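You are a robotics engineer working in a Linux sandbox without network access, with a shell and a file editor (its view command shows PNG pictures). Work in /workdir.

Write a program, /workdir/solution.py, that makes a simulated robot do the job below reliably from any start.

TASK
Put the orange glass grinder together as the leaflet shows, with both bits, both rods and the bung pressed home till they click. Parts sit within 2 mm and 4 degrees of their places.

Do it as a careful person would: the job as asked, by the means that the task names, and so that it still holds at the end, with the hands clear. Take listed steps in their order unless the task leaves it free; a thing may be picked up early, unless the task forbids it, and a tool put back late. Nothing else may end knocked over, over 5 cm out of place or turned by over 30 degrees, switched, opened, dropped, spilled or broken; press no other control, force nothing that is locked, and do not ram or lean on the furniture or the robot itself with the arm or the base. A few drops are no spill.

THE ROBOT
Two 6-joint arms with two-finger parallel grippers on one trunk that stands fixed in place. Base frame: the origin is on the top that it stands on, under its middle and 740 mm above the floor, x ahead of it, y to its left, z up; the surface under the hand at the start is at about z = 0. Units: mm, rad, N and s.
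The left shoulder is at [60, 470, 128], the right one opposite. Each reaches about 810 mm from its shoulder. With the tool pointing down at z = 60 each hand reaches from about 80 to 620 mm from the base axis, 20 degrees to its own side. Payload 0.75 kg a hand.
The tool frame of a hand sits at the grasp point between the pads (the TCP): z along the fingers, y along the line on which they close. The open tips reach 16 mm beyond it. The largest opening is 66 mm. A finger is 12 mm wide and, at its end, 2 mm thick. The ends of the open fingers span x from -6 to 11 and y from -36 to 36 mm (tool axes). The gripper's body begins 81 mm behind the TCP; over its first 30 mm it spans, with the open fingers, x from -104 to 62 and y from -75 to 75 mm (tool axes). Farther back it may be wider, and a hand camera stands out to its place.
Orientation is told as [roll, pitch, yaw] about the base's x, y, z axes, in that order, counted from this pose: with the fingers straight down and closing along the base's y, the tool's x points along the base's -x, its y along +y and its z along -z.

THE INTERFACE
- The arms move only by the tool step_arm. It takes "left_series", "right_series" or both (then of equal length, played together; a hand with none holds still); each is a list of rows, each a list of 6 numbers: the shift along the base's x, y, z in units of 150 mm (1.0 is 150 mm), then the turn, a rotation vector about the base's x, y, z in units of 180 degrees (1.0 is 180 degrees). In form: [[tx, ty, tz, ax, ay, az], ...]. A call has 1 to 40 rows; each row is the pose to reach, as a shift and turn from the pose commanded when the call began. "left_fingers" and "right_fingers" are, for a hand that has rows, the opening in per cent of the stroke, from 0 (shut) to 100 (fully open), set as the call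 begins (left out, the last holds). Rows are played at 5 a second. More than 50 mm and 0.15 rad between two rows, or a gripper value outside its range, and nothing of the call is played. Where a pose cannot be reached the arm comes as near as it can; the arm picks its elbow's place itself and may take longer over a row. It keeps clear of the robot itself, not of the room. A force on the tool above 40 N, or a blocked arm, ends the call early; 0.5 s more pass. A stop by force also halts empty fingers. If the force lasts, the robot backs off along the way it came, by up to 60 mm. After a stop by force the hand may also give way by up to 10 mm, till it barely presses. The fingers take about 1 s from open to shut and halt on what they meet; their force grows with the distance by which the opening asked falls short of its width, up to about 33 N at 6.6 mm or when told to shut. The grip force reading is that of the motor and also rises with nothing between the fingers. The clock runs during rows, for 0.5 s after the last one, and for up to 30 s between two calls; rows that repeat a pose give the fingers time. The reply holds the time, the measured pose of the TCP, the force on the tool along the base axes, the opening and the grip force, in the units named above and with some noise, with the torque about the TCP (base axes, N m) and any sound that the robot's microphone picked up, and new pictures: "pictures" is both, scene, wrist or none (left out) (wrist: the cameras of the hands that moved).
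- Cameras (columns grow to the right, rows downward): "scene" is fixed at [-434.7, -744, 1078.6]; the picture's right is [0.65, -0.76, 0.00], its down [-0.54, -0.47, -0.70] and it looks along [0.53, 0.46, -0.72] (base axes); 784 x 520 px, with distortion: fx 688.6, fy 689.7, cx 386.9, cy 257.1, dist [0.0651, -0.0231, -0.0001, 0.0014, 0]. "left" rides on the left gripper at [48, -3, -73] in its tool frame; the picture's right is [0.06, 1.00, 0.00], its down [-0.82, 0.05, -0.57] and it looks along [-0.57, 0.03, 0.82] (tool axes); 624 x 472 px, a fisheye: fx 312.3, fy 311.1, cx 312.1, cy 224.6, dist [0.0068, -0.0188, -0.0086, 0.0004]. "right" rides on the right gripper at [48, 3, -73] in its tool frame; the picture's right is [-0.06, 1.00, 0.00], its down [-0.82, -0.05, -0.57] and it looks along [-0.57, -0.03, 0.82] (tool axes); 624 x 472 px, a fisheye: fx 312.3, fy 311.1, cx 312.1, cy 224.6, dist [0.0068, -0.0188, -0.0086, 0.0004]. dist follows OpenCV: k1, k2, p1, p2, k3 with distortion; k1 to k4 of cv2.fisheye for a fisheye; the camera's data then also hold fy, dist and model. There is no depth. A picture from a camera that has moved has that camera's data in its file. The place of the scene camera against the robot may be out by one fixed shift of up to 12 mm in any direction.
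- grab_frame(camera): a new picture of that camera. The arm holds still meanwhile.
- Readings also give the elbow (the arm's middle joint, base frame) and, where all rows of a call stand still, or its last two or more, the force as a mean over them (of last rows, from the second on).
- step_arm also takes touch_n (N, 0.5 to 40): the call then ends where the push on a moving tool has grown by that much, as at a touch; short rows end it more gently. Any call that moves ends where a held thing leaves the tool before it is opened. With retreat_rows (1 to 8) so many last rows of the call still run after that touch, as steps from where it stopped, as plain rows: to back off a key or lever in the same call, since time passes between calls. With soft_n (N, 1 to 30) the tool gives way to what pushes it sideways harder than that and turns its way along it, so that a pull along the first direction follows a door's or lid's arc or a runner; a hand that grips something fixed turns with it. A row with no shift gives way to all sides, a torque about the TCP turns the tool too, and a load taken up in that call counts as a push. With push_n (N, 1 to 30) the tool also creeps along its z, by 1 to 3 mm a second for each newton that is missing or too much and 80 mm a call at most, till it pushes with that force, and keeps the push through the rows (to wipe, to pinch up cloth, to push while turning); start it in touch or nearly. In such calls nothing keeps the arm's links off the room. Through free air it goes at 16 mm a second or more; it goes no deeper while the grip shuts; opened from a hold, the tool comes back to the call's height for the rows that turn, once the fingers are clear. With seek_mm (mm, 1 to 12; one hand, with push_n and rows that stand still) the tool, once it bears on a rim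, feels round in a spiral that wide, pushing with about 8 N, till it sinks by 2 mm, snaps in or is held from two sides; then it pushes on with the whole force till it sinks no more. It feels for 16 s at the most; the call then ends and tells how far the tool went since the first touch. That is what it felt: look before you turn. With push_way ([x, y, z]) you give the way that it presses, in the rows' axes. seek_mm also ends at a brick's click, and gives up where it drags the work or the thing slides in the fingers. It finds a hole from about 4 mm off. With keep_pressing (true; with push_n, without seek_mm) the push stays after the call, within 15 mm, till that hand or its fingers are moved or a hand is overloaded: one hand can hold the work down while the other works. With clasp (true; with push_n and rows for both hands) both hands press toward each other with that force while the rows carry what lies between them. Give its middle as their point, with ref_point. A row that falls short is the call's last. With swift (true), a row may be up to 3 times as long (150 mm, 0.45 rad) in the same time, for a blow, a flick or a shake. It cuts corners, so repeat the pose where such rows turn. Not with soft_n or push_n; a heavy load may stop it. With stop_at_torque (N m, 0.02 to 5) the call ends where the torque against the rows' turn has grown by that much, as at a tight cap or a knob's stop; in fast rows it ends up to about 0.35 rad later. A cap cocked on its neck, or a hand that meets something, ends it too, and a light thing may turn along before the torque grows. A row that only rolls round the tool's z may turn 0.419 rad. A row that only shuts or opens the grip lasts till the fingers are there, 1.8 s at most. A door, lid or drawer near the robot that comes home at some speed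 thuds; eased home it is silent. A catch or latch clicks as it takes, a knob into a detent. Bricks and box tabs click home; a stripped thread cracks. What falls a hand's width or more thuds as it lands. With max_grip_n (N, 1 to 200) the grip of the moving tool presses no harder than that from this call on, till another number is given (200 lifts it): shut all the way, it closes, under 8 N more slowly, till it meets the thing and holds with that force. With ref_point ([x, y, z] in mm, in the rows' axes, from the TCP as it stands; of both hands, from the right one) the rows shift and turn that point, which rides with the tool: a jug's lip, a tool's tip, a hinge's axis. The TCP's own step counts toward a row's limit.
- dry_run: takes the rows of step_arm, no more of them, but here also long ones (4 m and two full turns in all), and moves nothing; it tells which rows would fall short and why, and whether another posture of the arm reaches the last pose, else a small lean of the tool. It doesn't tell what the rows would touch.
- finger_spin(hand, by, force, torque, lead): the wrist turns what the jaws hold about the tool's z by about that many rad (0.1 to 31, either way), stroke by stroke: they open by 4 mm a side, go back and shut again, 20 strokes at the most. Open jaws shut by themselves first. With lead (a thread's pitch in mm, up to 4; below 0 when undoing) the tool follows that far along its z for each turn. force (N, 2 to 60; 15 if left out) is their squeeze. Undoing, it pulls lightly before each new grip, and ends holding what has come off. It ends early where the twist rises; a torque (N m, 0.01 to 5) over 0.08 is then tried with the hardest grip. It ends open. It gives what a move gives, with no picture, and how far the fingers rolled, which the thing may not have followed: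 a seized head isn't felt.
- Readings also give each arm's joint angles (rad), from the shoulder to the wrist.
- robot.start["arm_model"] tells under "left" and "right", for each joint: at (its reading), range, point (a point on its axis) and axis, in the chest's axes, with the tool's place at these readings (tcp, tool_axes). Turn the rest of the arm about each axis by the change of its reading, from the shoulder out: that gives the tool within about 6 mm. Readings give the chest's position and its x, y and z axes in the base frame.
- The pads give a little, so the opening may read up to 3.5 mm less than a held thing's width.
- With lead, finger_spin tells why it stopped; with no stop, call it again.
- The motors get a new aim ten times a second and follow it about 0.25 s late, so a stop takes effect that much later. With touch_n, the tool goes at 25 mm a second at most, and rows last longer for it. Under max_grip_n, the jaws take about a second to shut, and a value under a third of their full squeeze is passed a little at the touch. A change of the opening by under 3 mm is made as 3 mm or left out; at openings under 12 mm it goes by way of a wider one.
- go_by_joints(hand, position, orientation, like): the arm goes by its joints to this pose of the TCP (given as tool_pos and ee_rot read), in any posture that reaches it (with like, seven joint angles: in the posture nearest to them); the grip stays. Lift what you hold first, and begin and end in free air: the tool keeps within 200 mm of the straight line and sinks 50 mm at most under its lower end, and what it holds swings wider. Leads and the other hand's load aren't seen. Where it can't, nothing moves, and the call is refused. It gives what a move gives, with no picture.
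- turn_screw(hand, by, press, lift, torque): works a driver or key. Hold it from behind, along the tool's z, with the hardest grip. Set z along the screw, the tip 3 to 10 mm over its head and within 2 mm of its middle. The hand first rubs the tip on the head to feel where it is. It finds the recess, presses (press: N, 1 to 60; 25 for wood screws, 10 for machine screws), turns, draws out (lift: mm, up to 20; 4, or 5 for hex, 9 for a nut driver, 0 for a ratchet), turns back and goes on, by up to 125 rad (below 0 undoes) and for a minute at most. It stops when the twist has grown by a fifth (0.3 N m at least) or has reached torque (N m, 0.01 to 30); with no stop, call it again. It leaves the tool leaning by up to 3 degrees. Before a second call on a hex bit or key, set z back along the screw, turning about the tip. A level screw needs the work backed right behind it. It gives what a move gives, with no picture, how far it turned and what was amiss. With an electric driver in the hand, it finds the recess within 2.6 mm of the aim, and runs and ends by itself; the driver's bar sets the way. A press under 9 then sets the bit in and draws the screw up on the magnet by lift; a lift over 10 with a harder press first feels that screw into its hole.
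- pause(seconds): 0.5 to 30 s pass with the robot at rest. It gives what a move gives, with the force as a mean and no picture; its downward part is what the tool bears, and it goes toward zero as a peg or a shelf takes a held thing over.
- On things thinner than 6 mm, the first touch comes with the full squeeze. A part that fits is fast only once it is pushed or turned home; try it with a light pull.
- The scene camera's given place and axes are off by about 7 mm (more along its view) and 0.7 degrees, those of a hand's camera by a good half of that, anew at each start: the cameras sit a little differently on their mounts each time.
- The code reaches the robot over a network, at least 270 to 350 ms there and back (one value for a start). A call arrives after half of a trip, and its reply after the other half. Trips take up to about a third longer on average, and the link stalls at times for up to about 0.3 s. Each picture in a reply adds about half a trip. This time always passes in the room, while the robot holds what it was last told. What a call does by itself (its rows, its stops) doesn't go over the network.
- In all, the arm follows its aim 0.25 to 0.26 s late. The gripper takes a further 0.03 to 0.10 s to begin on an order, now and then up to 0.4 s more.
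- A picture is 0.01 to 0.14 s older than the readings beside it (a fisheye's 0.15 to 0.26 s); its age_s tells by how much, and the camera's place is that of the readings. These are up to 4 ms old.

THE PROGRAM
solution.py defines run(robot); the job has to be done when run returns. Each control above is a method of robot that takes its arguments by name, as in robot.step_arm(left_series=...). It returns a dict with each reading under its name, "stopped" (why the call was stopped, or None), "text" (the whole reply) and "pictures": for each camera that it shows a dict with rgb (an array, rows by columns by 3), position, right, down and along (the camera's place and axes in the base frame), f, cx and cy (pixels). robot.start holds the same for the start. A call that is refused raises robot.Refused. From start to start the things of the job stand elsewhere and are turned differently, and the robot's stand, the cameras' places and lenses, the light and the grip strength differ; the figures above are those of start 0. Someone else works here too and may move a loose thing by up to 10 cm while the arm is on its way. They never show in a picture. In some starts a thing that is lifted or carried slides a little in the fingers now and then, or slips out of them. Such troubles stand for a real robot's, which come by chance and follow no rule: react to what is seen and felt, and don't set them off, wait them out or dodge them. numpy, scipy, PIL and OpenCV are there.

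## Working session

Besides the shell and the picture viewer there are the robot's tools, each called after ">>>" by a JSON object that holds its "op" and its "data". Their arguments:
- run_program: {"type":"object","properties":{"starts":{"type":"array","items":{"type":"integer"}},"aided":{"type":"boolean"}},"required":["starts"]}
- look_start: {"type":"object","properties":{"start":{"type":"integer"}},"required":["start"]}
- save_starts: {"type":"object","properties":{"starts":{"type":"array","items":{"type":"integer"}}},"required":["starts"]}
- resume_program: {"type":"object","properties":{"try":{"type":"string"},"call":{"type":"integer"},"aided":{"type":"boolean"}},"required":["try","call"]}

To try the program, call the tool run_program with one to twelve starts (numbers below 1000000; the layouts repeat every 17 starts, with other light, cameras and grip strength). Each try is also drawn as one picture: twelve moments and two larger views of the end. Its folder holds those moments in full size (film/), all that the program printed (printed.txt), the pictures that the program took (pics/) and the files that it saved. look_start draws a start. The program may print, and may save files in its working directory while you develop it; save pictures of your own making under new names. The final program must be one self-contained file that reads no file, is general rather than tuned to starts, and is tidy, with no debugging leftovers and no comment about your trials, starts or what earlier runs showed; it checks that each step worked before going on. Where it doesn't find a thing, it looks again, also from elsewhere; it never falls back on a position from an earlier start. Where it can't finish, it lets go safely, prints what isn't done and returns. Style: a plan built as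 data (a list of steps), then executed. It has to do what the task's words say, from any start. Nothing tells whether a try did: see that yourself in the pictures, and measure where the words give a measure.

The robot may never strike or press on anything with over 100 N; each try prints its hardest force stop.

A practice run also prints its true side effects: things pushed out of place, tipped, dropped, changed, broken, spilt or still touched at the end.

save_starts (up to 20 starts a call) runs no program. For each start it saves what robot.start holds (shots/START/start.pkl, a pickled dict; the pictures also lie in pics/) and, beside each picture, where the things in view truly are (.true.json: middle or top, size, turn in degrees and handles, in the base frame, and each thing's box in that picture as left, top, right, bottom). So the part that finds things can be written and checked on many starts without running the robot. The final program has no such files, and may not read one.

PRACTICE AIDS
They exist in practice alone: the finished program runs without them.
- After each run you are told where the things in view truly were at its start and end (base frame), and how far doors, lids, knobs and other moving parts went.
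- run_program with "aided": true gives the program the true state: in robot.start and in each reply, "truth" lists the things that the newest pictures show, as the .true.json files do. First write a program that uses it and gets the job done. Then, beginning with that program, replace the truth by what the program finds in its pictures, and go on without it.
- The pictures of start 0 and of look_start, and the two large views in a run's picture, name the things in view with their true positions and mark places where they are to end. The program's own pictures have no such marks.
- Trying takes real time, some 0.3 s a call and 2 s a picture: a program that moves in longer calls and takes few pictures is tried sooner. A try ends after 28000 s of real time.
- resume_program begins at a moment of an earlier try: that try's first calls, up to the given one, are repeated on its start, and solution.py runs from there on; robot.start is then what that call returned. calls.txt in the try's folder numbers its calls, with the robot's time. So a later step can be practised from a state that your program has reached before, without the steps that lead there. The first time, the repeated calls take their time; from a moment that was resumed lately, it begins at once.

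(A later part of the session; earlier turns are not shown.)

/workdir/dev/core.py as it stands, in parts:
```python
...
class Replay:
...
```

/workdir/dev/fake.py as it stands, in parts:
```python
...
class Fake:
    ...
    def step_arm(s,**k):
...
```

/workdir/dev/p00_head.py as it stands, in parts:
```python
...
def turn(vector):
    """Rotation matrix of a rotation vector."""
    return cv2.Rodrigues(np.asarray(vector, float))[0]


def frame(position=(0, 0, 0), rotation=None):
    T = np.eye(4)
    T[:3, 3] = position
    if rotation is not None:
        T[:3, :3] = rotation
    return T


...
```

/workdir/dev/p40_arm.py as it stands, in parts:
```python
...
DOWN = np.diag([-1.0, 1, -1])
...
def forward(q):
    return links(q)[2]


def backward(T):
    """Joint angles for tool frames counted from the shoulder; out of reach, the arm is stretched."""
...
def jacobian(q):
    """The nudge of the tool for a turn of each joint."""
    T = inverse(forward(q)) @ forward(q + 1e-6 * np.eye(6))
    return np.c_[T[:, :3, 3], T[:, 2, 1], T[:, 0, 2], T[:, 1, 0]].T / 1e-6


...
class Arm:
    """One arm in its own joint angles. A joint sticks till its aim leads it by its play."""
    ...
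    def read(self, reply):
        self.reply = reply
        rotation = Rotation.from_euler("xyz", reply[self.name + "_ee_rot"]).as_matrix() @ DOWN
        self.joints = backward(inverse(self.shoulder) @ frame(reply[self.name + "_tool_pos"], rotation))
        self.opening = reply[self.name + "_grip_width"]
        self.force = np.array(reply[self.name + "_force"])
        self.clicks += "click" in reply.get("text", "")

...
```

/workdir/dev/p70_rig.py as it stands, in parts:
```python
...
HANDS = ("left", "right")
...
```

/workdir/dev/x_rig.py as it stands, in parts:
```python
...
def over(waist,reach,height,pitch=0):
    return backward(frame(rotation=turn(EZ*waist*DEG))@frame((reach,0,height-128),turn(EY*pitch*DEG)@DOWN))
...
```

```bash
cd /workdir/dev && cat p70_rig.py p75_grips.py p80_job.py
```

```text
# ------------------------------------------------------------------ moving and looking

HANDS = ("left", "right")
PARKED = over(0, 230, 320)
LOOKOUTS = [(40, 200, 0), (55, 400, 0), (95, 200, 0), (10, 400, 0), (35, 350, 20), (-15, 200, 0), (75, 330, 0)]  # waist, reach, lean


class Trouble(Exception):
    """Something went otherwise than meant."""


def raised(T, height):
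    return frame(EZ * height) @ T


class Rig:
    """The arms and their cameras, with all that is believed about the table."""

    def __init__(self, robot):
        self.robot, self.arms = robot, {hand: Arm(robot, hand) for hand in HANDS}
        self.belief = Belief(self.arms.values())
        self.table, self.widths = {hand: [] for hand in HANDS}, {}
        for hand, arm in self.arms.items():
            mount = camera_mount([Picture(robot.start["pictures"][hand])], arm.side, arm.opening)
            self.belief.place(hand + " camera", mount, hand, spread(0.3, 0.3, 0.3, 0.2, 0.2, 0.2))

    def held(self, hand):
        return next((name for name in self.belief.things() if self.belief.parent[name] == hand), None)

    def room(self, hand, but=(), extra=()):
        other = HANDS[hand == "left"]
        elbow, wrist, T = self.belief.links_at(other, self.arms[other].joints)
        balls = [(*p, 55) for p in np.linspace(elbow, wrist, 5)] + [(*apply(T, (-20, 0, -125)), 115), (*apply(T, (0, 0, -35)), 62)]
        things = [(KINDS[name].shape, self.belief.where(name)) for name in self.belief.things()
                  if name not in but and name != self.held(hand)]
        return Room(self.belief, hand, things + list(extra), np.array(balls))

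    def spheres(self, hand, opening=0):
        """The hand and what it holds, as spheres in the tool's axes."""
        spheres, name = hand_spheres(max(opening, self.arms[hand].opening)), self.held(hand)
        if name:
            body = body_spheres(KINDS[name].shape)
            spheres = np.vstack([spheres, np.c_[apply(self.belief.where(name, hand), body[:, :3]), body[:, 3]]])
        return spheres

    def follow(self, hand, path, **options):
        """Moves along the path of joint angles. Tells whether a touch that was asked for ended the move."""
        stopped = self.arms[hand].follow(path, **options)
        self.belief.track(self.arms[hand])
        if stopped and not ("touch_n" in options and "asked" in stopped):
            raise Trouble(stopped)
        return bool(stopped)

    def stay(self, hand, rows, **options):
        """Holds the aim while the fingers or the robot's own pressing do their work."""
        arm = self.arms[hand]
        stopped = arm.send([arm.aim] * rows, **options)
        self.belief.track(arm)
        return stopped

    def go(self, hand, goal, opening=None):
        """Travels through free air to these joint angles."""
        if np.abs(goal - self.arms[hand].joints).max() > 0.04:
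            path = self.room(hand).route(self.arms[hand].joints, goal, self.spheres(hand, opening or 0))
            if path is None:
                raise Trouble(f"the {hand} arm has no free way")
            self.follow(hand, paced(path, 30 if self.held(hand) else 42), opening=opening)
        elif opening is not None:
            self.stay(hand, 4, opening=opening)

    def slide(self, hand, tool, pace=8.0, **options):
        """Moves the true tool straight to a pose, at so many mm a row."""
        start = self.belief.where(hand)
        d = offset(start, tool)
        rows = int(max(np.linalg.norm(d[:3]), 100 * np.linalg.norm(d[3:])) / pace) + 1
        shares = np.r_[np.arange(1, rows) / (rows - 0.6), 1]
        path = self.belief.joints_for(hand, np.array([nudge(start, share * d) for share in shares]))
        if np.any((path < LOW) | (path > HIGH)) or np.abs(np.diff(np.vstack([self.arms[hand].joints, path]), axis=0)).max() > 0.4:
            raise Trouble(f"the {hand} arm can't go straight there")
        return self.follow(hand, path, **options)

    def miss(self, name, pose):
        """How far the frame is from a pose: sideways, in height, and by its turn at its own size."""
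        T = self.belief.where(name)
        size = KINDS[name].size.max() / 2 if name in KINDS else 15
        return np.linalg.norm((T - pose)[:2, 3]), (T - pose)[2, 3], size * np.linalg.norm(offset(T, pose)[3:])

    def bring(self, hand, name, pose, within, pace=8.0):
        """Takes the hand, or what it holds, straight to a pose and nudges it till it is there."""
        tool = pose @ self.belief.where(hand, name)
        for _ in range(6):
            self.slide(hand, tool, pace)
            sideways, height, turned = self.miss(name, pose)
            if sideways < within and abs(height) < 0.5 + 2 * within and turned < 2 * within:
                break

    def view(self, hand):
        """A new picture, with its colours set right by those of the table."""
        data = self.robot.grab_frame(camera=hand)["pictures"][hand]
        if len(self.table[hand]) < 4:
            rgb = np.asarray(data["rgb"], float).reshape(-1, 3)[::7]
            self.table[hand].append(rgb[(rgb[:, 1] > 1.2 * rgb[:, 0] + 3) & (rgb[:, 2] > 1.15 * rgb[:, 0])])
        picture = Picture(data, COLOURS["table"][:3] / np.median(np.vstack(self.table[hand]), 0))
        opening = self.widths[hand] if self.held(hand) else self.arms[hand].opening
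        mask_fingers(picture, self.belief.pose[hand + " camera"], opening)
        return View(self.belief, hand, picture)

    def look(self, hand, wanted=()):
        """Takes a picture and learns from the wanted things and from the large ones near by."""
        view = self.view(hand)
        marks = [name for name in ("base", "grid", "pan", "stand") if name in self.belief.things() and name not in wanted]
        view.seen = [name for name in marks + list(wanted) if view.follow(name, 0.1 if name in wanted else 0.3)]
        return view

    def survey(self, wanted):
        """Looks over the table from ever more places till the wanted things are found anew."""
        missing = [name for name in KINDS if name in wanted]
        self.park()
        for waist, reach, lean in LOOKOUTS:
            for hand, arm in self.arms.items():
                self.go(hand, over(-arm.side * waist, reach, 320, lean), None if self.held(hand) else 66)
                view = self.look(hand)
                missing = [name for name in missing if not view.find(name)]
                if reach > 250:
                    self.go(hand, PARKED)
                if not missing:
                    break
            if not missing:
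                break
        self.park()
        return missing

    def park(self, but=None):
        for hand in HANDS:
            if hand != but:
                self.go(hand, PARKED)

    def viewpoint(self, hand, name, distance, near, used):
        """Joint angles with a free view of the thing, near to some and from another side than those used."""
        b, room = self.belief, self.room(hand)
        spot, mount = apply(b.where(name), KINDS[name].middle), b.pose[hand + " camera"]
        aimed = inverse(frame(apply(mount, distance * np.array([0, -0.27, 0.96]))))
        tools = np.array([frame(spot, turn(EZ * heading * DEG) @ turn(-EY * lean * DEG) @ DOWN) @ aimed
                          for heading, lean in itertools.product(range(0, 360, 15), (0, 15, 30, 45))])
        q, eyes = b.joints_for(hand, tools), (tools @ mount)[:, :3, 3]
        cost = strain(q) + 0.3 * np.abs(q - near).sum(1) + np.abs(tools[:, 2, 2] + 0.96)
        cost += np.where(room.clearance(q, self.spheres(hand, 66)) > 25, 0, np.inf)
        between = eyes[:, None] + np.linspace(0, 0.9, 16)[:, None] * (spot - eyes)[:, None]
        cost += 0.5 * np.maximum(0, 8 - self.room(hand, [n for n in b.things() if n == name or b.rides(n, name)]).gaps(between, 0).min(1))
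        for other in used:
            cost += 3 * np.exp(-np.sum((q - other) ** 2, 1))
        return q[cost.argmin()] if np.isfinite(cost.min()) else None

    def locate(self, hand, name, near):
        """Takes a close look at the thing; if it is no longer there, looks for it from elsewhere."""
        used, size = [], KINDS[name].size.max()
        for attempt, distance in enumerate((150, 190, 280, 170, 230)):
            if attempt == 3 and self.survey([name]):
                raise Trouble("can't find it")
            q = self.viewpoint(hand, name, distance + 0.6 * size, near, used)
            if q is None:
                continue
            used.append(q)
            self.go(hand, q, None if self.held(hand) else 66)
            loose, before = self.belief.parent[name] is None and size < 100, self.belief.where(name)
            view = self.look(hand, [] if loose else [name])
            if name in view.seen or view.find(name):
                if distance < 200 and np.linalg.norm((self.belief.where(name) - before)[:3, 3]) < 40:
                    return
                used = []
        if used:
            raise Trouble("can't get a close look at it")

# ------------------------------------------------------------------ choosing how to take hold

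class Grips:
    """The ways to hold a thing, as tool poses in its axes: one row for each way, one column for
    each turn of the thing that leaves it looking the same."""

    def __init__(self, kind, width, spots, headings, force=200):
        self.width, self.force, self.opening = width, force, min(width + 15, 66)
        tilts = np.arange(-60, 61, 7.5)
        turns = [frame(rotation=turn(EZ * a)) for a in np.linspace(0, 2 * np.pi, kind.repeats or 24, endpoint=False)]
        ways = list(itertools.product(spots, headings, tilts))
        self.tools = np.array([[T @ frame(spot[:3], turn(EZ * heading * DEG) @ turn(EY * tilt * DEG) @ DOWN) @ inverse(PAD)
                                for T in turns] for spot, heading, tilt in ways])
        self.cost = np.array([spot[3] + 0.8 * (tilt / 45) ** 2 for spot, _, tilt in ways])


# Spots are x, y, z and how much worse they hold than the best one.
GRIPS = {
    "pan": Grips(KINDS["pan"], 2.75, [(0, 66.5, 14, 0), (0, -66.5, 14, 0)], (0, 180)),
    "grid": Grips(KINDS["grid"], 3.2, [(61.2, 0, 14, 0), (-61.2, 0, 14, 0)], (90, 270)),
    "bung": Grips(KINDS["bung"], 22, [(0, 0, 14, 0)], (0,)),
    "sponge": Grips(KINDS["sponge"], 26, [(0, 0, 36, 0)], (90,), force=6),
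    "large bit": Grips(KINDS["large bit"], 19, [(0, 0, 13, 0), (0, 0, 16, 0.2)], (0,)),
    "small bit": Grips(KINDS["small bit"], 14, [(0, 0, 7.5, 0), (0, 0, 9.5, 0.2)], (0,)),
    "first rod": Grips(ROD, 10, [(0, 0, 33, 0), (0, 0, 48, 0.3), (0, 0, 64, 0.6)], (0,)),
    "shield": Grips(KINDS["shield"], 5, [(0, 0, 93, 0), (25, 0, 93, 0.3), (-25, 0, 93, 0.3)], (0,)),
}
GRIPS["second rod"] = GRIPS["first rod"]


def grip_costs(rig, hand, name, pose, rise):
    """For each way to hold the thing at that pose and to rise from there: its cost and its best turn."""
    grips, b = GRIPS[name], rig.belief
    tools = pose @ grips.tools
    low, high = b.joints_for(hand, tools), b.joints_for(hand, raised(tools, rise))
    cost = np.maximum(strain(low), strain(high)) + np.where(np.abs(high - low).max(-1) < 1.0, 0, np.inf)
    able = np.isfinite(cost) & (tools[..., 2, 2] < -0.4)
    cost[~able] = np.inf
    if able.any():
        spheres, room = hand_spheres(grips.opening), rig.room(hand, [name], [(KINDS[name].shape, pose)])
        tips = spheres[:, 2] > -10
        near, far = room.clearance(low[able], spheres[tips]), room.clearance(low[able], spheres[~tips])
        for share in (0.15, 0.5):
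            between = low[able] + share * (high - low)[able]
            near, far = np.minimum(near, room.clearance(between, spheres[tips])), np.minimum(far, room.clearance(between, spheres[~tips]))
        cost[able] += np.where((near > 0.3) & (far > 0.3), 0.1 * np.maximum(0, 3 - near) ** 2 + 0.04 * np.maximum(0, 5 - far) ** 2, np.inf)
    return cost.min(1), cost.argmin(1)


class Carry:
    """The best way for one hand to take a thing from one pose to another, given the grip costs at both."""

    def __init__(self, name, picks, places, stopover=None):
        grips = GRIPS[name]
        totals = {hand: picks[hand][0] + places[hand][0] + grips.cost for hand in HANDS}
        self.hand = hand = min(HANDS, key=lambda hand: totals[hand].min())
        way = totals[hand].argmin()
        self.cost, self.stopover, self.grip = totals[hand][way], stopover, grips.tools[way, picks[hand][1][way]]
        self.spin = grips.tools[way, places[hand][1][way]] @ inverse(self.grip)


def stopovers(rig, name):
    """Poses in which the thing could be set down on free spots of the table."""
    kind, chosen = KINDS[name], []
    spots = np.array(list(itertools.product(range(80, 461, 20), range(-400, 401, 20), [10.0])))
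    free = np.min([shape.distance(apply(back, spots)) for shape, back, *_ in rig.room("left", [name]).things], 0)
    free -= np.linalg.norm(kind.size[:2]) / 2
    for i in np.argsort(np.hypot(spots[:, 0] - 200, spots[:, 1]) - 3 * np.minimum(free, 70)):
        if free[i] > 20 and len(chosen) < 5 and all(np.linalg.norm(spots[i] - spot) > 110 for spot in chosen):
            chosen.append(spots[i])
    overturned = rig.belief.where(name)[2, 2] < -0.5
    for spot, yaw in itertools.product(chosen, np.arange(0, 360 / kind.repeats, 30) if kind.repeats else np.arange(0, 360, 45 if overturned else 360)):
        yield frame(spot * (1, 1, 0), turn(EZ * yaw * DEG)) @ (resting(kind.shape, EX, 90) if overturned else np.eye(4))


def plan_carry(rig, name, seat, rise):
    """How to get the thing to its seat: with one grip if that goes well, or else by way of the table."""
    def costs(pose):
        return {hand: grip_costs(rig, hand, name, pose, rise) for hand in HANDS}

    picks, places = costs(rig.belief.where(name)), costs(seat)
    best = Carry(name, picks, places)
    for pose in stopovers(rig, name) if best.cost > 3.5 else ():
        between = costs(pose)
        first = Carry(name, picks, between, pose)
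        first.cost += Carry(name, between, places).cost + 1.5
        best = min(best, first, key=lambda carry: carry.cost)
    if np.isinf(best.cost):
        raise Trouble("no way to take hold of it")
    return best


# ------------------------------------------------------------------ the job

# A part goes onto another thing at a seat. It comes straight down, is lined up at the heights `halts`
# above the seat, and either rests there or is pressed till it clicks.
Step = collections.namedtuple("Step", "part onto seat halts clicks")
PLAN = [
    Step("pan", "base", (0, -15, TOP), (72, 57, 26, 9), False),
    Step("grid", "pan", (0, 0, LEDGE), (55, 38, 11), False),
    Step("bung", "grid", (36, -40, PLATE - 7), (45, 20, 10), True),
    Step("sponge", "grid", (0, 37.5, 3.6 - LEDGE), (65, 38, 25), False),
    Step("large bit", "base", (*SHAFT, TOP + 21.5), (60, 44, 34), True),
    Step("small bit", "base", (*SHAFT, TOP + 43.5), (45, 22, 12), True),
    Step("first rod", "base", (SOCKET_X, SOCKET_Y, TOP - 14), (50, 28, 17), True),
    Step("second rod", "base", (-SOCKET_X, SOCKET_Y, TOP - 14), (50, 28, 17), True),
    Step("shield", "base", (0, SOCKET_Y, TOP + 10), (78, 64, 55), False),
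]


def seat_of(rig, step):
    return rig.belief.where(step.onto) @ frame(step.seat)


def pick_up(rig, name, carry, rise):
    """Comes down on the thing by sight, takes hold and lifts it."""
    b, hand, grips = rig.belief, carry.hand, GRIPS[name]
    rig.go(hand, b.joints_for(hand, raised(b.where(name) @ carry.grip, max(rise, 55))), grips.opening + 10)
    for height, within in ((45, 2.0), (22, 0.7), (0, 0.5)):
        rig.bring(hand, hand, raised(b.where(name) @ carry.grip, height), within, 6)
        if name not in rig.look(hand, [name]).seen:
            raise Trouble("lost sight of it on the way down")
        if height == 45:
            rig.stay(hand, 2, opening=grips.opening)
    rig.bring(hand, hand, b.where(name) @ carry.grip, 0.4, 4)
    rig.stay(hand, 8, opening=0, max_grip_n=grips.force)
    if not -5 < rig.arms[hand].opening - grips.width < 2.5:
        raise Trouble("the fingers missed it")
    b.hang(name, hand)
    rig.widths[hand], pad = grips.width, carry.grip @ PAD
    b.loosen(name, spread(0.3, 2, 0.3, 2, 0.7, 3), pad)
    pinch = np.diag(1 / np.square([np.inf, 0.15, np.inf, 0.4 * DEG, np.inf, 0.4 * DEG]))
    b.observe(name, hand, inverse(carry.grip), riding(pad).T @ pinch @ riding(pad))
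    rig.slide(hand, raised(b.where(hand), rise), 6)
    b.loosen(hand, b.BEND)
    if name not in rig.look(hand, [name]).seen:
        raise Trouble("it isn't in the hand")


def line_up(rig, hand, name, goal, halts, marks):
    """Brings the held thing down over its goal, halt by halt, checking by sight."""
    b = rig.belief
    rig.go(hand, b.joints_for(hand, raised(goal(), halts[0]) @ b.where(hand, name)))
    for height in halts:
        within = 1.5 if height == halts[0] else 0.2 if height == halts[-1] else 0.5
        for _ in range(4):
            rig.bring(hand, name, raised(goal(), height), within, 6)
            b.loosen(name, spread(0.15, 0.05, 0.15, 0.1, 0.2, 0.1), b.where(hand, name) @ PAD)
            seen = rig.look(hand, marks + [name]).seen
            if name not in seen:
                raise Trouble("lost sight of it in the hand")
            sideways, _, turned = rig.miss(name, raised(goal(), height))
            if sideways < 2 * within and turned < 4 * within:
                break


def let_go(rig, hand, name, parent):
    """Opens the fingers and lifts them clear."""
    b = rig.belief
    rig.stay(hand, 6, opening=GRIPS[name].opening)
    b.hang(name, parent)
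    b.loosen(name, spread(0.7, 0.7, 1, 1, 1, 1))
    b.loosen(hand, b.BEND)
    rig.slide(hand, raised(b.where(hand), 45), 8)


def put_in(rig, step, carry):
    b, hand, name = rig.belief, carry.hand, step.part
    arm = rig.arms[hand]

    def goal():
        return seat_of(rig, step) @ carry.spin

    line_up(rig, hand, name, goal, step.halts, [step.onto])
    clicks = arm.clicks
    touched = rig.slide(hand, raised(goal(), -2) @ b.where(hand, name), 2.5, touch_n=9)
    print("   down", touched, np.round(rig.miss(name, goal()), 2), arm.force)
    if rig.miss(name, goal())[1] > step.halts[-1] - 5:
        print("   seek", rig.stay(hand, 3, push_n=10, push_way=[0, 0, -1], seek_mm=3), np.round(rig.miss(name, goal()), 2), arm.force)
    if step.clicks:
        for force in (14, 20, 27):
            if arm.clicks == clicks:
                print("   push", force, rig.stay(hand, 10, push_n=force, push_way=[0, 0, -1]), np.round(rig.miss(name, goal()), 2), arm.force, arm.clicks - clicks)
        rig.stay(hand, 8, push_n=1, push_way=[0, 0, -1])
        print("   relax", np.round(rig.miss(name, goal()), 2), arm.force)
    let_go(rig, hand, name, step.onto)
    seen = rig.look(hand, [step.onto, name]).seen
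    print("   after", seen, np.round(rig.miss(name, goal()), 2))


def do_step(rig, step):
    b, name = rig.belief, step.part
    for _ in range(3):
        carry = plan_carry(rig, name, seat_of(rig, step), step.halts[0])
        rig.park(but=carry.hand)
        rig.locate(carry.hand, name, b.joints_for(carry.hand, b.where(name) @ carry.grip))
        hand, carry = carry.hand, plan_carry(rig, name, seat_of(rig, step), step.halts[0])
        print(name, carry.hand, round(carry.cost, 2), "tilt", round(np.degrees(angle_between(carry.grip[:3, 2], -EZ))), carry.stopover is not None)
        if carry.hand != hand:
            continue
        pick_up(rig, name, carry, step.halts[0])
        if carry.stopover is None:
            return put_in(rig, step, carry)
        pose = carry.stopover @ carry.spin
        line_up(rig, hand, name, lambda: pose, (40, 10), [])
        rig.slide(hand, raised(pose, -4) @ b.where(hand, name), 2.5, touch_n=6)
        let_go(rig, hand, name, None)


def run(robot):
    rig = Rig(robot)
    rig.survey(set(KINDS) - set(ON_STAND))
    for step in PLAN:
        try:
            do_step(rig, step)
        except Trouble as trouble:
            print("TROUBLE", step.part, trouble)
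            break
```

```bash
cd /workdir/dev && cat x_log.py core.py sv.py sc.py mk.sh; cat x_rig.py | head -30; ls ../runs | tail -20; cat ../tmp/truth.txt | head -40
```

```text
import pickle, time, traceback, os
_run = run
class Recorder:
    def __init__(s, robot):
        s.robot, s.Refused, s.start, s.log = robot, robot.Refused, robot.start, []
    def pack(s, r):
        r = dict(r); r['pictures'] = {k: {**d, 'rgb': cv2.imencode('.png', d['rgb'])[1]} for k, d in (r.get('pictures') or {}).items()}
        return r
    def __getattr__(s, name):
        def call(**k):
            r = getattr(s.robot, name)(**k); s.log.append((name, k, s.pack(r))); return r
        return call
_print = print
_views = []
_learn, _view, _sight = View.learn, Rig.view, View.sight
def learn(s, name, sight, limit=60):
    ok = _learn(s, name, sight, limit)
    px = s.picture.project(apply(sight.fit.pose, sight.fit.outline.points)) if sight.fit and hasattr(sight.fit, 'merit') else None
    s.notes.append(dict(name=name, ok=ok, score=sight.score, agreement=sight.agreement, share=sight.share, support=sight.support, surprise=getattr(sight, 'surprise', -1), px=px,
        merit=None if px is None else sight.fit.merit, pose=sight.fit.pose if sight.fit else None, info=sight.fit.info if sight.fit else None,
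        where={n: s.belief.where(n) for n in s.belief.things() + [s.hand, s.camera]}, doubt=s.belief.doubt(name, s.hand)))
    return ok
def view(s, hand):
    v = _view(s, hand); v.notes = []; _views.append(dict(call=len(s.robot.log), hand=hand, notes=v.notes, held=s.held(hand))); return v
View.learn, Rig.view = learn, view
def run(robot):
    global print
    rec = Recorder(robot)
    print = lambda *a: _print(f'[{len(rec.log)}]', *a)
    try: _run(rec)
    except Exception: _print(traceback.format_exc())
    pickle.dump(dict(start=rec.pack(robot.start), log=rec.log, views=_views), open('log.pkl', 'wb'))
import glob,json,pickle,os
_d=os.path.dirname(os.path.abspath(__file__))
for _f in sorted(glob.glob(_d+'/p[0-9][0-9]_*.py')): exec(compile(open(_f).read(),_f,'exec'))
from scipy.optimize import least_squares
np.set_printoptions(precision=2,suppress=True,linewidth=200)
R0=np.diag([-1.,1,-1])
def loadpic(f):
    j=json.load(open(f[:-4]+'.json')); j['rgb']=cv2.imread(f)[:,:,::-1].copy(); return j
def toolT(r,h): return frame(r[h+'_tool_pos'],Rotation.from_euler('xyz',r[h+'_ee_rot']).as_matrix()@R0)
def grid_(ims,n):
    ims=list(ims)
    while len(ims)%n: ims.append(ims[0]*0)
    return np.vstack([np.hstack(ims[i:i+n]) for i in range(0,len(ims),n)])
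def draw(pic,fits,sc=2,alpha=1.4):
    im=cv2.resize(cv2.convertScaleAbs(pic.rgb[:,:,::-1],alpha=alpha),None,fx=sc,fy=sc,interpolation=cv2.INTER_CUBIC)
    for f in fits:
        if not hasattr(f,'merit'): continue
        px=pic.project(apply(f.pose,f.outline.points))
        for p,m in zip(px,f.merit):
            q=(p+.5)*sc-.5
            cv2.circle(im,(int(q[0]*8),int(q[1]*8)),8,(0,255,0) if m>.3 else (255,0,255),-1,cv2.LINE_AA,3)
    return im
def gn(res,v,iters=3,h=1e-4,c=2.0):
    v=np.array(v,float)
    for _ in range(iters):
        r=res(v); J=np.array([(res(v+h*e)-r)/h for e in np.eye(len(v))]).T
        for k in range(3):
            rr=r if k==0 else r+J@d
            w=1/(1+(rr/c)**2) if c else np.ones(len(r))
            H=(J.T*w)@J; d=-np.linalg.solve(H,J.T@(w*r))
        v=v+d
    return v,res(v),np.linalg.inv(H)

def loadlog(d):
    L=pickle.load(open(f'/workdir/runs/{d}/log.pkl','rb'))
    for e in L['log']:
        if 'pic' in e: e['pic']['rgb']=cv2.imdecode(e['pic']['rgb'],1)
    return L
def crop(im,px,half,size=240):
    M=np.array([[size/2/half,0,size/2-px[0]*size/2/half],[0,size/2/half,size/2-px[1]*size/2/half]])
    return cv2.warpAffine(im,M,(size,size),flags=cv2.INTER_CUBIC)
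class Done(BaseException): pass
class Replay:
    class Refused(Exception): pass
    def __init__(s,run,upto=10**9):
        s.L=pickle.load(open(f'/workdir/runs/{run}/log.pkl','rb')); s.start=s.unpack(s.L['start']); s.log=[]; s.upto=upto; s.strict=True
    def unpack(s,r): return {**r,'pictures':{k:{**d,'rgb':cv2.imdecode(d['rgb'],1)} for k,d in r['pictures'].items()}}
    def __getattr__(s,name):
        def call(**k):
            if len(s.log)>=min(s.upto,len(s.L['log'])): raise Done()
            n,k0,r=s.L['log'][len(s.log)]
            if n!=name or set(k)!=set(k0):
                print('diverged at',len(s.log)+1,name,n); raise Done()
            s.log.append(0); return s.unpack(r)
        return call
def relook(run,rig=None,upto=10**9):
    """yields (call, rig, hand) for each picture of a run, with the arms' readings kept up"""
    R=Replay(run); rig=Rig(R)
    for i,(n,k,r) in enumerate(R.L['log']):
        if i>=upto: break
        if n=='grab_frame':
            R.log=[0]*i; yield i+1,rig,k['camera']
        else:
            a=rig.arms['left' if 'left_series' in k else 'right']; a.read(r); rig.belief.track(a)
"""sv.py RUN FIRST LAST [scale] : contact sheet of the looks between two call numbers"""
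from core import *
import sys
L=pickle.load(open(f'/workdir/runs/{sys.argv[1]}/log.pkl','rb')); a,b=int(sys.argv[2]),int(sys.argv[3]); sc=float(sys.argv[4]) if len(sys.argv)>4 else 1
ims=[]
for v in L['views']:
    if a<=v['call']<=b:
        im=cv2.imdecode(L['log'][v['call']-1][2]['pictures'][v['hand']]['rgb'],1)[:,:,::-1]
        im=cv2.resize(cv2.convertScaleAbs(im,alpha=1.4),None,fx=sc,fy=sc,interpolation=cv2.INTER_CUBIC if sc>1 else cv2.INTER_AREA)
        for n in v['notes']:
            if n['px'] is not None:
                for p,m in zip(n['px'],n['merit']):
                    q=(p+.5)*sc-.5; cv2.circle(im,(int(q[0]*8),int(q[1]*8)),int(5+2*sc),((0,255,0) if n['ok'] else (0,255,255)) if m>.3 else (255,0,255),-1,cv2.LINE_AA,3)
        cv2.putText(im,str(v['call']),(5,22),0,.7,(255,255,255),2)
        if len(sys.argv)>5: im=im[:int(330*sc),int(112*sc):int(512*sc)]; cv2.putText(im,str(v['call']),(5,22),0,.7,(255,255,255),2)
        ims.append(im)
        print(v['call'],v['hand'][0],*[f"{n['name']}{'' if n['ok'] else '!!'} {n['score']:.2f} {n['agreement']:.2f} s{n['support']:.0f} x{n['surprise']:.0f} |" for n in v['notes']])
cv2.imwrite('/workdir/tmp/a.png',grid_(ims,max(1,min(len(ims),int(1950/ims[0].shape[1])))))
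"""sc.py RUN FIRST LAST : the calls"""
from core import *
import sys
L=pickle.load(open(f'/workdir/runs/{sys.argv[1]}/log.pkl','rb')); a,b=int(sys.argv[2]),int(sys.argv[3])
for i,(n,k,r) in enumerate(L['log'],1):
    if a<=i<=b:
        if n=='grab_frame': print(i,'pic',k['camera']); continue
        h='left' if 'left_series' in k else 'right'; s=np.array(k[h+'_series'])
        extra=[x for x in r['text'].split('\n') if not x.startswith(('clock','left_','right_','chest'))]
        print(i,h[0],len(s),(s[-1,:3]*150).round(1),{x:(round(y,1) if isinstance(y,float) else y) for x,y in k.items() if 'series' not in x and y is not None},'->',np.array(r[h+'_tool_pos']),'F',np.array(r[h+'_force']),'w',r[h+'_grip_width'],r[h+'_finger_force'],' '.join(extra)[:260])
#!/bin/bash
cd /workdir/dev; cat p[0-9][0-9]_*.py "$@" > /workdir/solution.py

import pickle,time
SHAPES=dict(base=base_shape(),pan=pan_shape(),grid=grid_shape(),sponge=sponge_shape(),bung=bung_shape(),large=large_bit_shape(),small=small_bit_shape(),rod=rod_shape(),shield=shield_shape(),stand=stand_shape(),leaflet=leaflet_shape())
def nominal(s): return frame([47.6,3*s,-73.1],Rotation.from_matrix(np.array([[-.06*s,-.8167,-.574],[.9982,-.049*s,-.0344*s],[0,-.575,.8181]])).as_matrix())
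def true_poses(truth):
    out={}
    for t in truth:
        n=[k for k in SHAPES if k in t['name'].replace('shield rod','rod').split()][0]
        T=frame(t['centre'][:2]+[t['foot_top_z'][0]],turn(EZ*t['yaw']*DEG))
        if n=='leaflet': T=T@frame((0,-91,10),turn(-EX*31*DEG))
        if n=='rod': n='rod2' if 'rod1' in out else 'rod1'
        out[n]=T
    return out
class Rig:
    def __init__(s,robot):
        s.robot=robot; s.arms={h:Arm(robot,h) for h in('left','right')}; s.b=Belief(s.arms.values()); s.log=[]; s.moves=[]
        for h,a in s.arms.items():
            f=Fit(Picture(robot.start['pictures'][h]),finger_shape(a.opening),inverse(nominal(-a.side)),spread(3,3,5,.25,.25,.25))
            s.b.place(h+' camera',inverse(f.pose),h,spread(.3,.3,.3,.2,.2,.2))
        s.th=true_poses(robot.start['truth'])
    def room(s): return Room(s.b,[(SHAPES[n.rstrip('12')],T) for n,T in s.th.items()])
    def follow(s,h,path,**k):
        a=s.arms[h]; q0=a.joints; aim0=a.aim; aims=a.lead(path)
        st=a.follow(path,**k); s.b.track(a)
        s.moves.append((h,q0,aim0,path,aims,a.joints,a.aim,a.force,st))
        if st: print('STOP',st)
    def go(s,h,q,**k):
        a=s.arms[h]; p=s.room().route(h,a.joints,q,hand_spheres(66))
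        if p is None: print('no route'); return False
        s.follow(h,paced(p),**k); return True
006_start2
007_start0
007_start1
007_start10
007_start15
007_start2
007_start3
007_start4
007_start5
007_start6
007_start7
007_start8
007_start9
008_start0
008_start1
008_start2
009_start0
009_start2
010_start0
010_start2
0
    draining stand (429.0, 171.0, 16.0) [340.0, 60.0, 32.0] -90.0 0
    filler bung (366.0, -235.0, 10.0) [22.0, 22.0, 19.0] -137.0 0
    grinder leaflet (548.0, -292.0, 133.0) [420.0, 193.0, 265.0] -95.0 0
    grinder motor base (259.0, -94.0, 63.0) [170.0, 190.0, 126.0] -96.0 0
    grinder water pan (176.0, 179.0, 13.0) [136.0, 136.0, 26.0] 2.0 0
    grinder work grid (166.0, -284.0, 12.0) [129.0, 129.0, 23.0] 79.0 0
    large grinding bit (225.0, -410.0, 11.0) [19.0, 19.0, 22.0] 141.0 0
    shield rod (430.0, 81.0, 42.0) [16.0, 16.0, 75.0] -90.0 0
    shield rod (430.0, 131.0, 42.0) [16.0, 16.0, 75.0] -90.0 0
    small grinding bit (273.0, -271.0, 15.0) [14.0, 14.0, 29.0] -64.0 0
    splash shield (429.0, 251.0, 69.0) [138.0, 18.0, 102.0] -90.0 0
    wick sponge (285.0, -490.0, 23.0) [26.0, 13.0, 46.0] 141.0 0
1
    draining stand (378.0, 267.0, 16.0) [340.0, 60.0, 32.0] -71.0 0
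    filler bung (397.0, -46.0, 10.0) [22.0, 22.0, 19.0] 143.0 0
    grinder leaflet (569.0, -228.0, 133.0) [420.0, 193.0, 265.0] -78.0 0
    grinder motor base (244.0, -48.0, 63.0) [170.0, 190.0, 126.0] -155.0 0
    grinder water pan (117.0, 228.0, 13.0) [136.0, 136.0, 26.0] -27.0 0
    grinder work grid (111.0, -276.0, 12.0) [129.0, 129.0, 23.0] 76.0 0
    large grinding bit (274.0, -390.0, 11.0) [19.0, 19.0, 22.0] -95.0 0
    shield rod (391.0, 229.0, 42.0) [16.0, 16.0, 75.0] -71.0 0
    shield rod (407.0, 182.0, 42.0) [16.0, 16.0, 75.0] -71.0 0
    small grinding bit (387.0, -225.0, 15.0) [14.0, 14.0, 29.0] -29.0 0
    splash shield (352.0, 343.0, 69.0) [138.0, 18.0, 102.0] -71.0 0
    wick sponge (277.0, -201.0, 23.0) [26.0, 13.0, 46.0] 143.0 0
2
    draining stand (352.0, 240.0, 16.0) [340.0, 60.0, 32.0] -84.0 0
    filler bung (99.0, 83.0, 10.0) [22.0, 22.0, 19.0] 7.0 0
    grinder leaflet (550.0, -119.0, 133.0) [420.0, 193.0, 265.0] -93.0 0
    grinder motor base (194.0, -37.0, 63.0) [170.0, 190.0, 126.0] -91.0 0
    grinder water pan (144.0, 277.0, 13.0) [136.0, 136.0, 26.0] -91.0 0
    grinder work grid (139.0, -283.0, 12.0) [129.0, 129.0, 23.0] -20.0 0
    large grinding bit (381.0, -130.0, 11.0) [19.0, 19.0, 22.0] -25.0 0
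    shield rod (356.0, 200.0, 42.0) [16.0, 16.0, 75.0] -84.0 0
    shield rod (361.0, 150.0, 42.0) [16.0, 16.0, 75.0] -84.0 0
    small grinding bit (313.0, -421.0, 15.0) [14.0, 14.0, 29.0] 36.0 0
    splash shield (343.0, 319.0, 69.0) [138.0, 18.0, 102.0] -84.0 0
    wick sponge (283.0, -161.0, 23.0) [26.0, 13.0, 46.0] -172.0 0
3
```

View /workdir/start0/pics/000_scene.png

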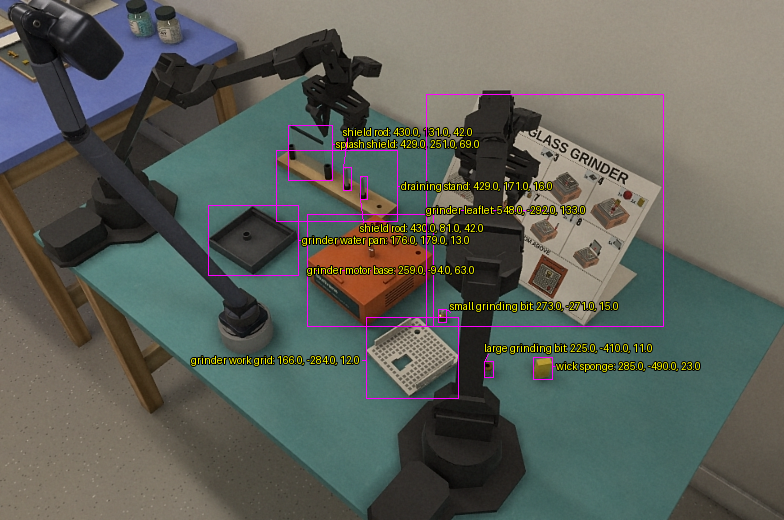

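```bash
cd /workdir/dev && export OMP_NUM_THREADS=1 && cat > js.py <<'EOF'
"""js.py RUN FIRST LAST : joint-space view of the calls"""
from core import *
import sys
R=Replay(sys.argv[1]); a,b=int(sys.argv[2]),int(sys.argv[3])
arms={h:Arm(R,h) for h in HANDS}
cmd={h:forward(arms[h].joints) for h in HANDS}
np.set_printoptions(precision=1,suppress=True,linewidth=220,formatter={'float':lambda v:f'{v:6.1f}'})
def tau(arm,r):
    T=forward(arm.joints); J=jacobian(arm.joints)
    F=T[:3,:3].T@np.array(r[arm.name+'_force']); M=T[:3,:3].T@np.array(r[arm.name+'_moment'])
    return -(J[:3].T@F/1000+J[3:].T@M)
for i,(n,k,r) in enumerate(R.L['log'],1):
    if n=='grab_frame': continue
    h='left' if 'left_series' in k else 'right'; s=np.array(k[h+'_series']); arm=arms[h]
    q0=arm.joints; c0=backward(cmd[h])
    cmd[h]=frame(cmd[h][:3,3]+s[-1,:3]*150,turn(s[-1,3:]*np.pi)@cmd[h][:3,:3]); c=backward(cmd[h])
    arm.read(r)
    if a<=i<=b: print(f'{i:3d}',h[0],f'{len(s):2d} dq',np.clip((arm.joints-q0)*1e3,-999,999),'lag',(c-arm.joints)*1e3,'tau',tau(arm,r)*[1,1,1,10,10,10],'S' if r['stopped'] else '')
EOF
python js.py 010_start0 30 92
```

```text
 31 r  7 dq [-260.7  -92.1   82.9  -21.2   17.2    3.7] lag [  16.4  -12.1   18.9  -11.5   -4.0   12.4] tau [  -0.1   -0.2    2.1   -0.6   15.9   -0.8] 
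 33 l  8 dq [-262.8  107.4  -66.8   -1.1  -28.7   -3.1] lag [ -30.1    0.7   30.2   18.1  -27.4  -19.3] tau [  -0.0   -0.2   -1.4   -0.3   -7.1    0.3] 
 34 r  8 dq [ 280.6  114.2  -78.0   12.6  -20.1    1.7] lag [   9.5    6.3    7.0   -6.0  -12.8    6.5] tau [   0.2   -0.4   -2.4    1.4  -14.4    0.3] 
 35 l 23 dq [-999.0  210.0  417.6  282.9 -579.2 -999.0] lag [  11.4   30.5    6.4   -8.7  -24.9    7.9] tau [  -0.2    0.9    1.0   -1.9   -1.6    0.2] 
 37 l  9 dq [ 221.3  277.2 -168.5   -9.3 -176.8  142.4] lag [  13.1   27.2  -15.1  -16.1  -12.4   12.8] tau [   0.0   -0.7   -3.4    4.2  -21.2   -0.0] 
 38 l  7 dq [  -3.7   28.7   54.7   24.8  -76.7  -36.0] lag [  10.6   34.6   -8.5  -13.5  -13.6    9.4] tau [  -0.0    1.7    1.7   -1.8    0.9    0.4] 
 39 l  3 dq [   4.0    8.4  -12.1  -14.1   -4.2    9.0] lag [  12.4   33.6  -21.2  -15.0  -10.1   11.9] tau [   0.2    0.1   -1.3    1.9  -10.7   -0.2] 
 41 l  2 dq [   3.1    0.5   -1.5   -4.8    0.2    4.7] lag [   9.3   33.1  -19.6  -10.2  -10.4    7.2] tau [  -0.1   -0.4   -2.9    2.7  -15.8   -0.1] 
 42 l  6 dq [  -8.9   36.8   36.0   24.4  -61.0  -35.4] lag [   8.4   33.7   -4.2   -3.1  -17.6    5.9] tau [  -0.1    1.2    1.3   -1.9    1.2    0.1] 
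 43 l  3 dq [   1.7    0.4   10.7   19.5  -11.8  -12.2] lag [  14.5   33.4  -11.1  -14.1  -13.4   14.9] tau [   0.3    1.3    1.5   -1.4    2.1   -0.1] 
 44 l  3 dq [  -0.6    1.0   -4.0  -12.7    2.1    7.4] lag [  15.0   32.5  -27.6  -15.9   -3.1   20.6] tau [   0.0   -0.5   -2.6    3.0  -12.5   -0.3] 
 45 l  3 dq [   1.6   -2.2   -6.4    1.0    4.2    2.2] lag [  14.3    1.2  -23.5  -12.9   -5.9   20.1] tau [  -0.1   -2.4   -1.9    4.1    0.7    0.8] 
 46 l  3 dq [  -0.3    1.5    5.8    1.4   -5.7    7.7] lag [   7.8   34.7  -10.9  -13.3  -11.0   12.7] tau [  -0.0    1.8    1.5   -2.7   -0.1    0.0] 
 48 l  6 dq [   0.1   43.2   22.5   16.3  -61.2  -37.8] lag [   7.3   35.3  -13.3  -14.3   -9.4   10.0] tau [  -0.2    1.4    1.2   -1.4    0.0    0.7] 
 50 l  3 dq [  -0.5    3.3   -6.1   -4.6    3.0    1.1] lag [   7.2   33.4  -23.7   -9.7   -2.6    8.7] tau [  -0.2   -0.5   -3.0    2.8  -14.6   -0.2] 
 51 l  3 dq [  -2.2   -0.1   -1.7    2.3    9.6   -3.1] lag [   9.6   -1.9   -6.3   -8.0  -12.9   11.8] tau [   0.0   -0.8    2.2   -2.2   18.7    0.1] 
 52 l  3 dq [   2.8   -3.2    9.5    9.5  -17.0   -0.9] lag [  15.1   -0.3  -10.5  -16.2  -12.5   17.6] tau [   0.5   -0.1    3.1   -0.7   18.1    0.8] 
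 53 l  3 dq [  -1.4   -0.9    1.4  -10.1   -1.0    4.7] lag [  10.1   35.6  -27.9  -16.3   -1.0   15.8] tau [  -0.8   -0.7   -2.9    1.3  -15.5    0.1] 
 54 l  3 dq [   3.3    1.7   -6.3   -0.6    9.8   -0.1] lag [  12.6   36.2  -27.2  -10.6   -2.6    8.8] tau [  -0.4   -0.6   -3.1    3.7  -15.4    0.5] 
 55 l  3 dq [  -1.3    0.0    5.0    6.2   -3.5   -8.3] lag [   8.2   36.9  -20.0  -13.8   -3.1   15.8] tau [  -0.0    1.5    1.9   -2.0    3.8    0.5] 
 56 l  8 dq [  -0.6    0.8    0.1   -0.5    4.3   -0.4] lag [   8.8   36.1  -20.0  -13.3   -7.4   16.3] tau [  -0.5    0.5   -1.1   -0.7   -7.2   -0.2] 
 57 l 15 dq [   1.9 -118.4 -103.7  -44.3  215.3   85.1] lag [  11.5   -3.7  -23.0  -14.9   -2.5   14.9] tau [   0.2   -2.6   -2.0    3.4    2.9    0.2] 
 59 l 34 dq [  60.1  537.4 -999.0 -403.8  343.7  999.0] lag [  -2.7   11.3   -8.9   21.1  -16.1   -3.5] tau [   0.7   -0.9   -2.3    2.5  -21.0    0.1] 
 60 l  4 dq [  -8.4  -40.3   82.8   21.9  -69.0   -2.0] lag [  -6.4  -35.2   -2.6   27.0  -11.6   -2.8] tau [  -0.6   -0.7    2.8    0.3   30.8   -0.2] 
 61 l  4 dq [   1.6   -8.6   -9.7    5.0   11.7    0.2] lag [  -3.4  -38.9   -5.4   24.6  -15.3   -1.3] tau [  -0.6   -3.8   -2.2   -1.6   -1.0    0.7] 
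 63 l  5 dq [   0.0  -21.7   78.8   -6.4  -68.7   12.6] lag [  -7.8  -29.0   -9.4   26.5  -12.8   -9.6] tau [  -0.2    0.6    4.3    0.8   36.4    0.3] 
 64 l  3 dq [  -1.1    0.6   -1.5    2.9    2.0   -1.8] lag [  -8.2   14.0  -22.3   27.5   -6.7  -13.1] tau [  -0.1   -2.4   -4.2   -1.6  -26.9   -0.1] 
 65 l  3 dq [  -0.1    4.2   -2.4   -1.1    1.7    0.3] lag [  -8.7   20.9  -30.5   29.7   -3.8  -17.0] tau [  -0.1   -2.3   -4.2   -1.0  -29.7    0.3] 
 66 l  3 dq [   0.2   19.5  -28.0    0.5   11.2  -10.5] lag [  -9.3    8.5  -11.1   31.5  -12.0  -10.5] tau [  -0.0   -3.0   -5.2   -1.0  -35.2   -0.1] 
 67 l  3 dq [  -2.8   -6.2   12.4   10.8   -6.2    5.2] lag [  -7.1  -38.3    6.8   22.4  -19.6   -4.4] tau [  -0.0    0.3    4.5    1.1   41.1   -0.2] 
 68 l  3 dq [   3.7   -4.4    3.8  -12.5   -2.0    2.5] lag [  -4.5  -40.2    9.9   23.1  -19.8   -5.9] tau [  -0.1    0.5    4.5    1.5   39.7    0.3] 
 70 l  8 dq [  -1.0   -0.8  118.1    3.1 -110.3   10.7] lag [  -8.2    5.0   -2.4   23.5  -12.3  -10.0] tau [  -0.1    1.0    2.1    1.1   12.5    0.1] 
 71 l  3 dq [   0.2   -0.3  -27.7   -2.1   19.3   -1.5] lag [  -9.4   10.1  -13.1   23.4  -13.5  -13.9] tau [   0.2   -2.7   -5.1   -1.2  -32.4   -0.1] 
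 72 l  3 dq [  -0.7    4.7   -1.4   -1.0    0.0   -0.1] lag [  -9.8    8.1    9.3   24.4  -25.2  -14.0] tau [  -0.5    1.3    1.1   -1.4    2.2   -0.4] 
 73 l  3 dq [  -3.0   -0.7    7.1    0.7   -7.8   -4.5] lag [  -7.4  -36.8   10.2   26.8  -26.0  -10.0] tau [  -0.4   -1.7    1.1   -0.9   17.7   -0.2] 
 74 l  3 dq [   2.6   -0.1   -1.2    0.4    1.2    2.2] lag [  -4.2  -37.2   14.6   26.3  -28.7   -7.1] tau [   0.2   -1.2    1.1    0.7   15.4   -0.0] 
 76 l  6 dq [  -0.3    7.5   62.5    1.8  -65.8    3.2] lag [  -7.3    7.5    1.9   21.5  -17.4   -6.9] tau [  -0.2    2.3    2.2    1.1    6.8    0.2] 
 77 l  3 dq [   0.4    1.1   -6.3   -5.6    5.0    9.8] lag [  -7.6    7.1  -19.1   24.0   -7.6  -14.3] tau [  -0.0   -3.3   -5.4   -1.7  -31.6    0.1] 
 78 l  3 dq [   0.3   -0.2  -37.2    0.3   24.3  -29.1] lag [  -8.7  -36.9    4.6   29.8  -22.9    0.5] tau [  -0.2   -4.2   -4.5    0.6  -20.1    2.5] 
 79 l  4 dq [   0.0   -6.3   58.6    2.7  -42.2   36.4] lag [  -9.1  -31.8   -7.3   28.8   -6.0  -12.4] tau [  -0.7    0.0    4.1    0.6   34.0    0.5] 
 80 l  4 dq [  -2.5   10.0  -26.9    6.1   29.7  -15.1] lag [  -7.2    9.1  -14.4   22.4   -7.8  -14.0] tau [   0.1   -2.1   -4.6   -0.1  -30.0   -0.2] 
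 81 l  3 dq [   2.1    1.4   -7.8   -8.3    0.4   -2.1] lag [  -6.6  -40.3  -13.8   22.2  -14.1  -12.7] tau [  -0.1   -3.2   -1.1   -0.7    3.6    0.4] 
 83 l  3 dq [  -0.6   -7.8    1.3    0.6   -3.1   -1.2] lag [ -10.1  -37.1   -8.5   27.6  -13.3   -9.0] tau [  -0.3   -3.3   -1.7   -0.3    1.0    0.9] 
 84 l  3 dq [  -1.4    0.3    9.6    3.4   -5.7    3.0] lag [  -8.9    9.3  -13.7   26.3   -5.6   -8.3] tau [  -0.2    1.2    1.8    2.0    8.7    0.6] 
 85 l  3 dq [   0.2    5.5  -15.8    1.8   13.0    0.5] lag [  -5.0    7.1  -12.8   24.4  -11.9   -8.7] tau [   0.4   -2.6   -5.3    1.1  -33.9    1.2] 
 86 l  3 dq [   0.7   -1.2    0.2   -2.0   -3.8   -5.4] lag [  -5.0  -38.2   -5.1   22.0  -16.0   -4.0] tau [  -0.6   -0.6    2.7   -0.0   25.0    0.9] 
 87 l  3 dq [   0.3   -2.4    4.0   -1.1   -4.4    0.9] lag [  -5.3  -37.5   -2.3   22.9  -14.4    0.2] tau [  -1.0   -0.4    3.7   -1.2   32.0    1.0] 
 88 l  3 dq [   0.2   -0.2    2.8   -1.2    1.1   12.4] lag [  -5.4    8.6    0.7   26.0  -10.5   -7.6] tau [  -0.0    1.0    0.2    1.3   -2.4    1.0] 
 90 l  7 dq [   0.9    3.9   18.9   -0.6  -13.4    1.1] lag [  -9.3   12.8    6.1   27.2  -31.9  -15.3] tau [   0.0   -2.6   -3.5   -0.6  -16.9   -0.4] S
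 91 l  6 dq [  -0.7   -0.1  -10.7    6.0   16.5   -4.0] lag [  -8.5   12.9   16.8   21.3  -48.3  -11.4] tau [   0.2   -1.8   -3.5   -1.7  -20.9   -0.7] 
 92 l  8 dq [   1.1   -1.2 -150.4    5.3  162.2   -9.7] lag [  -8.5  -29.0   37.8   26.2  -56.2  -13.8] tau [  -0.4   -1.9   -0.6   -1.3    4.9   -0.1] 
```

```bash
cd /workdir/dev && cat > x_id.py <<'EOF'
import pickle
def run(robot):
    log=[]
    h='left'; arm=Arm(robot,h)
    first=robot.start['left_tool_pos'][1]
    q=over(-50,480,190) if abs(first-66.3)<0.5 else over(-30,330,190,20)
    T=arm.shoulder@forward(q)
    r=robot.go_by_joints(hand=h,position=T[:3,3].tolist(),orientation=Rotation.from_matrix(T[:3,:3]@DOWN).as_euler('xyz').tolist())
    arm.read(r); print(r['text'])
    state=dict(aim=q.copy())
    def send(aims,tag):
        start,T=forward(state['aim']),forward(np.array(aims))
        turns=Rotation.from_matrix(T[:,:3,:3]@start[:3,:3].T).as_rotvec()
        r=robot.step_arm(left_series=np.c_[(T[:,:3,3]-start[:3,3])/150,turns/np.pi].tolist())
        arm.read(r); state['aim']=np.array(aims[-1]); log.append((tag,np.array(aims),arm.joints,np.array(r['left_joint angles']),arm.force,np.array(r['left_moment']),r['clock'],r['stopped']))
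    send([q]*3,'rest')
    for j,st in enumerate([1.2,4,3,1.5,1.5,1.5]):
        for k in list(range(1,10))+list(range(8,-10,-1))+list(range(-8,1)):
            send([q+np.eye(6)[j]*k*st*1e-3]*2,f'stair{j}')
    for n,rest in ((1,0),(1,2),(1,8),(6,2)):
        for d in ([0,22,-12,0,6,0],[0,-22,-14,0,7,0],[0,23,-14,0,7,0],[0,-23,12,0,-6,0],[0,24,13,0,-7,0],[0,-24,-13,0,7,0],[0,0,0,0,0,0]):
            goal=q+np.array(d)*1e-3
            send(list(np.linspace(state['aim'],goal,n+1)[1:])+[goal]*rest,f'step{n}_{rest}')
            send([goal],'again')
    pickle.dump((q,log),open('id.pkl','wb'))
EOF
./mk.sh x_id.py
```

```text
(no output)
```

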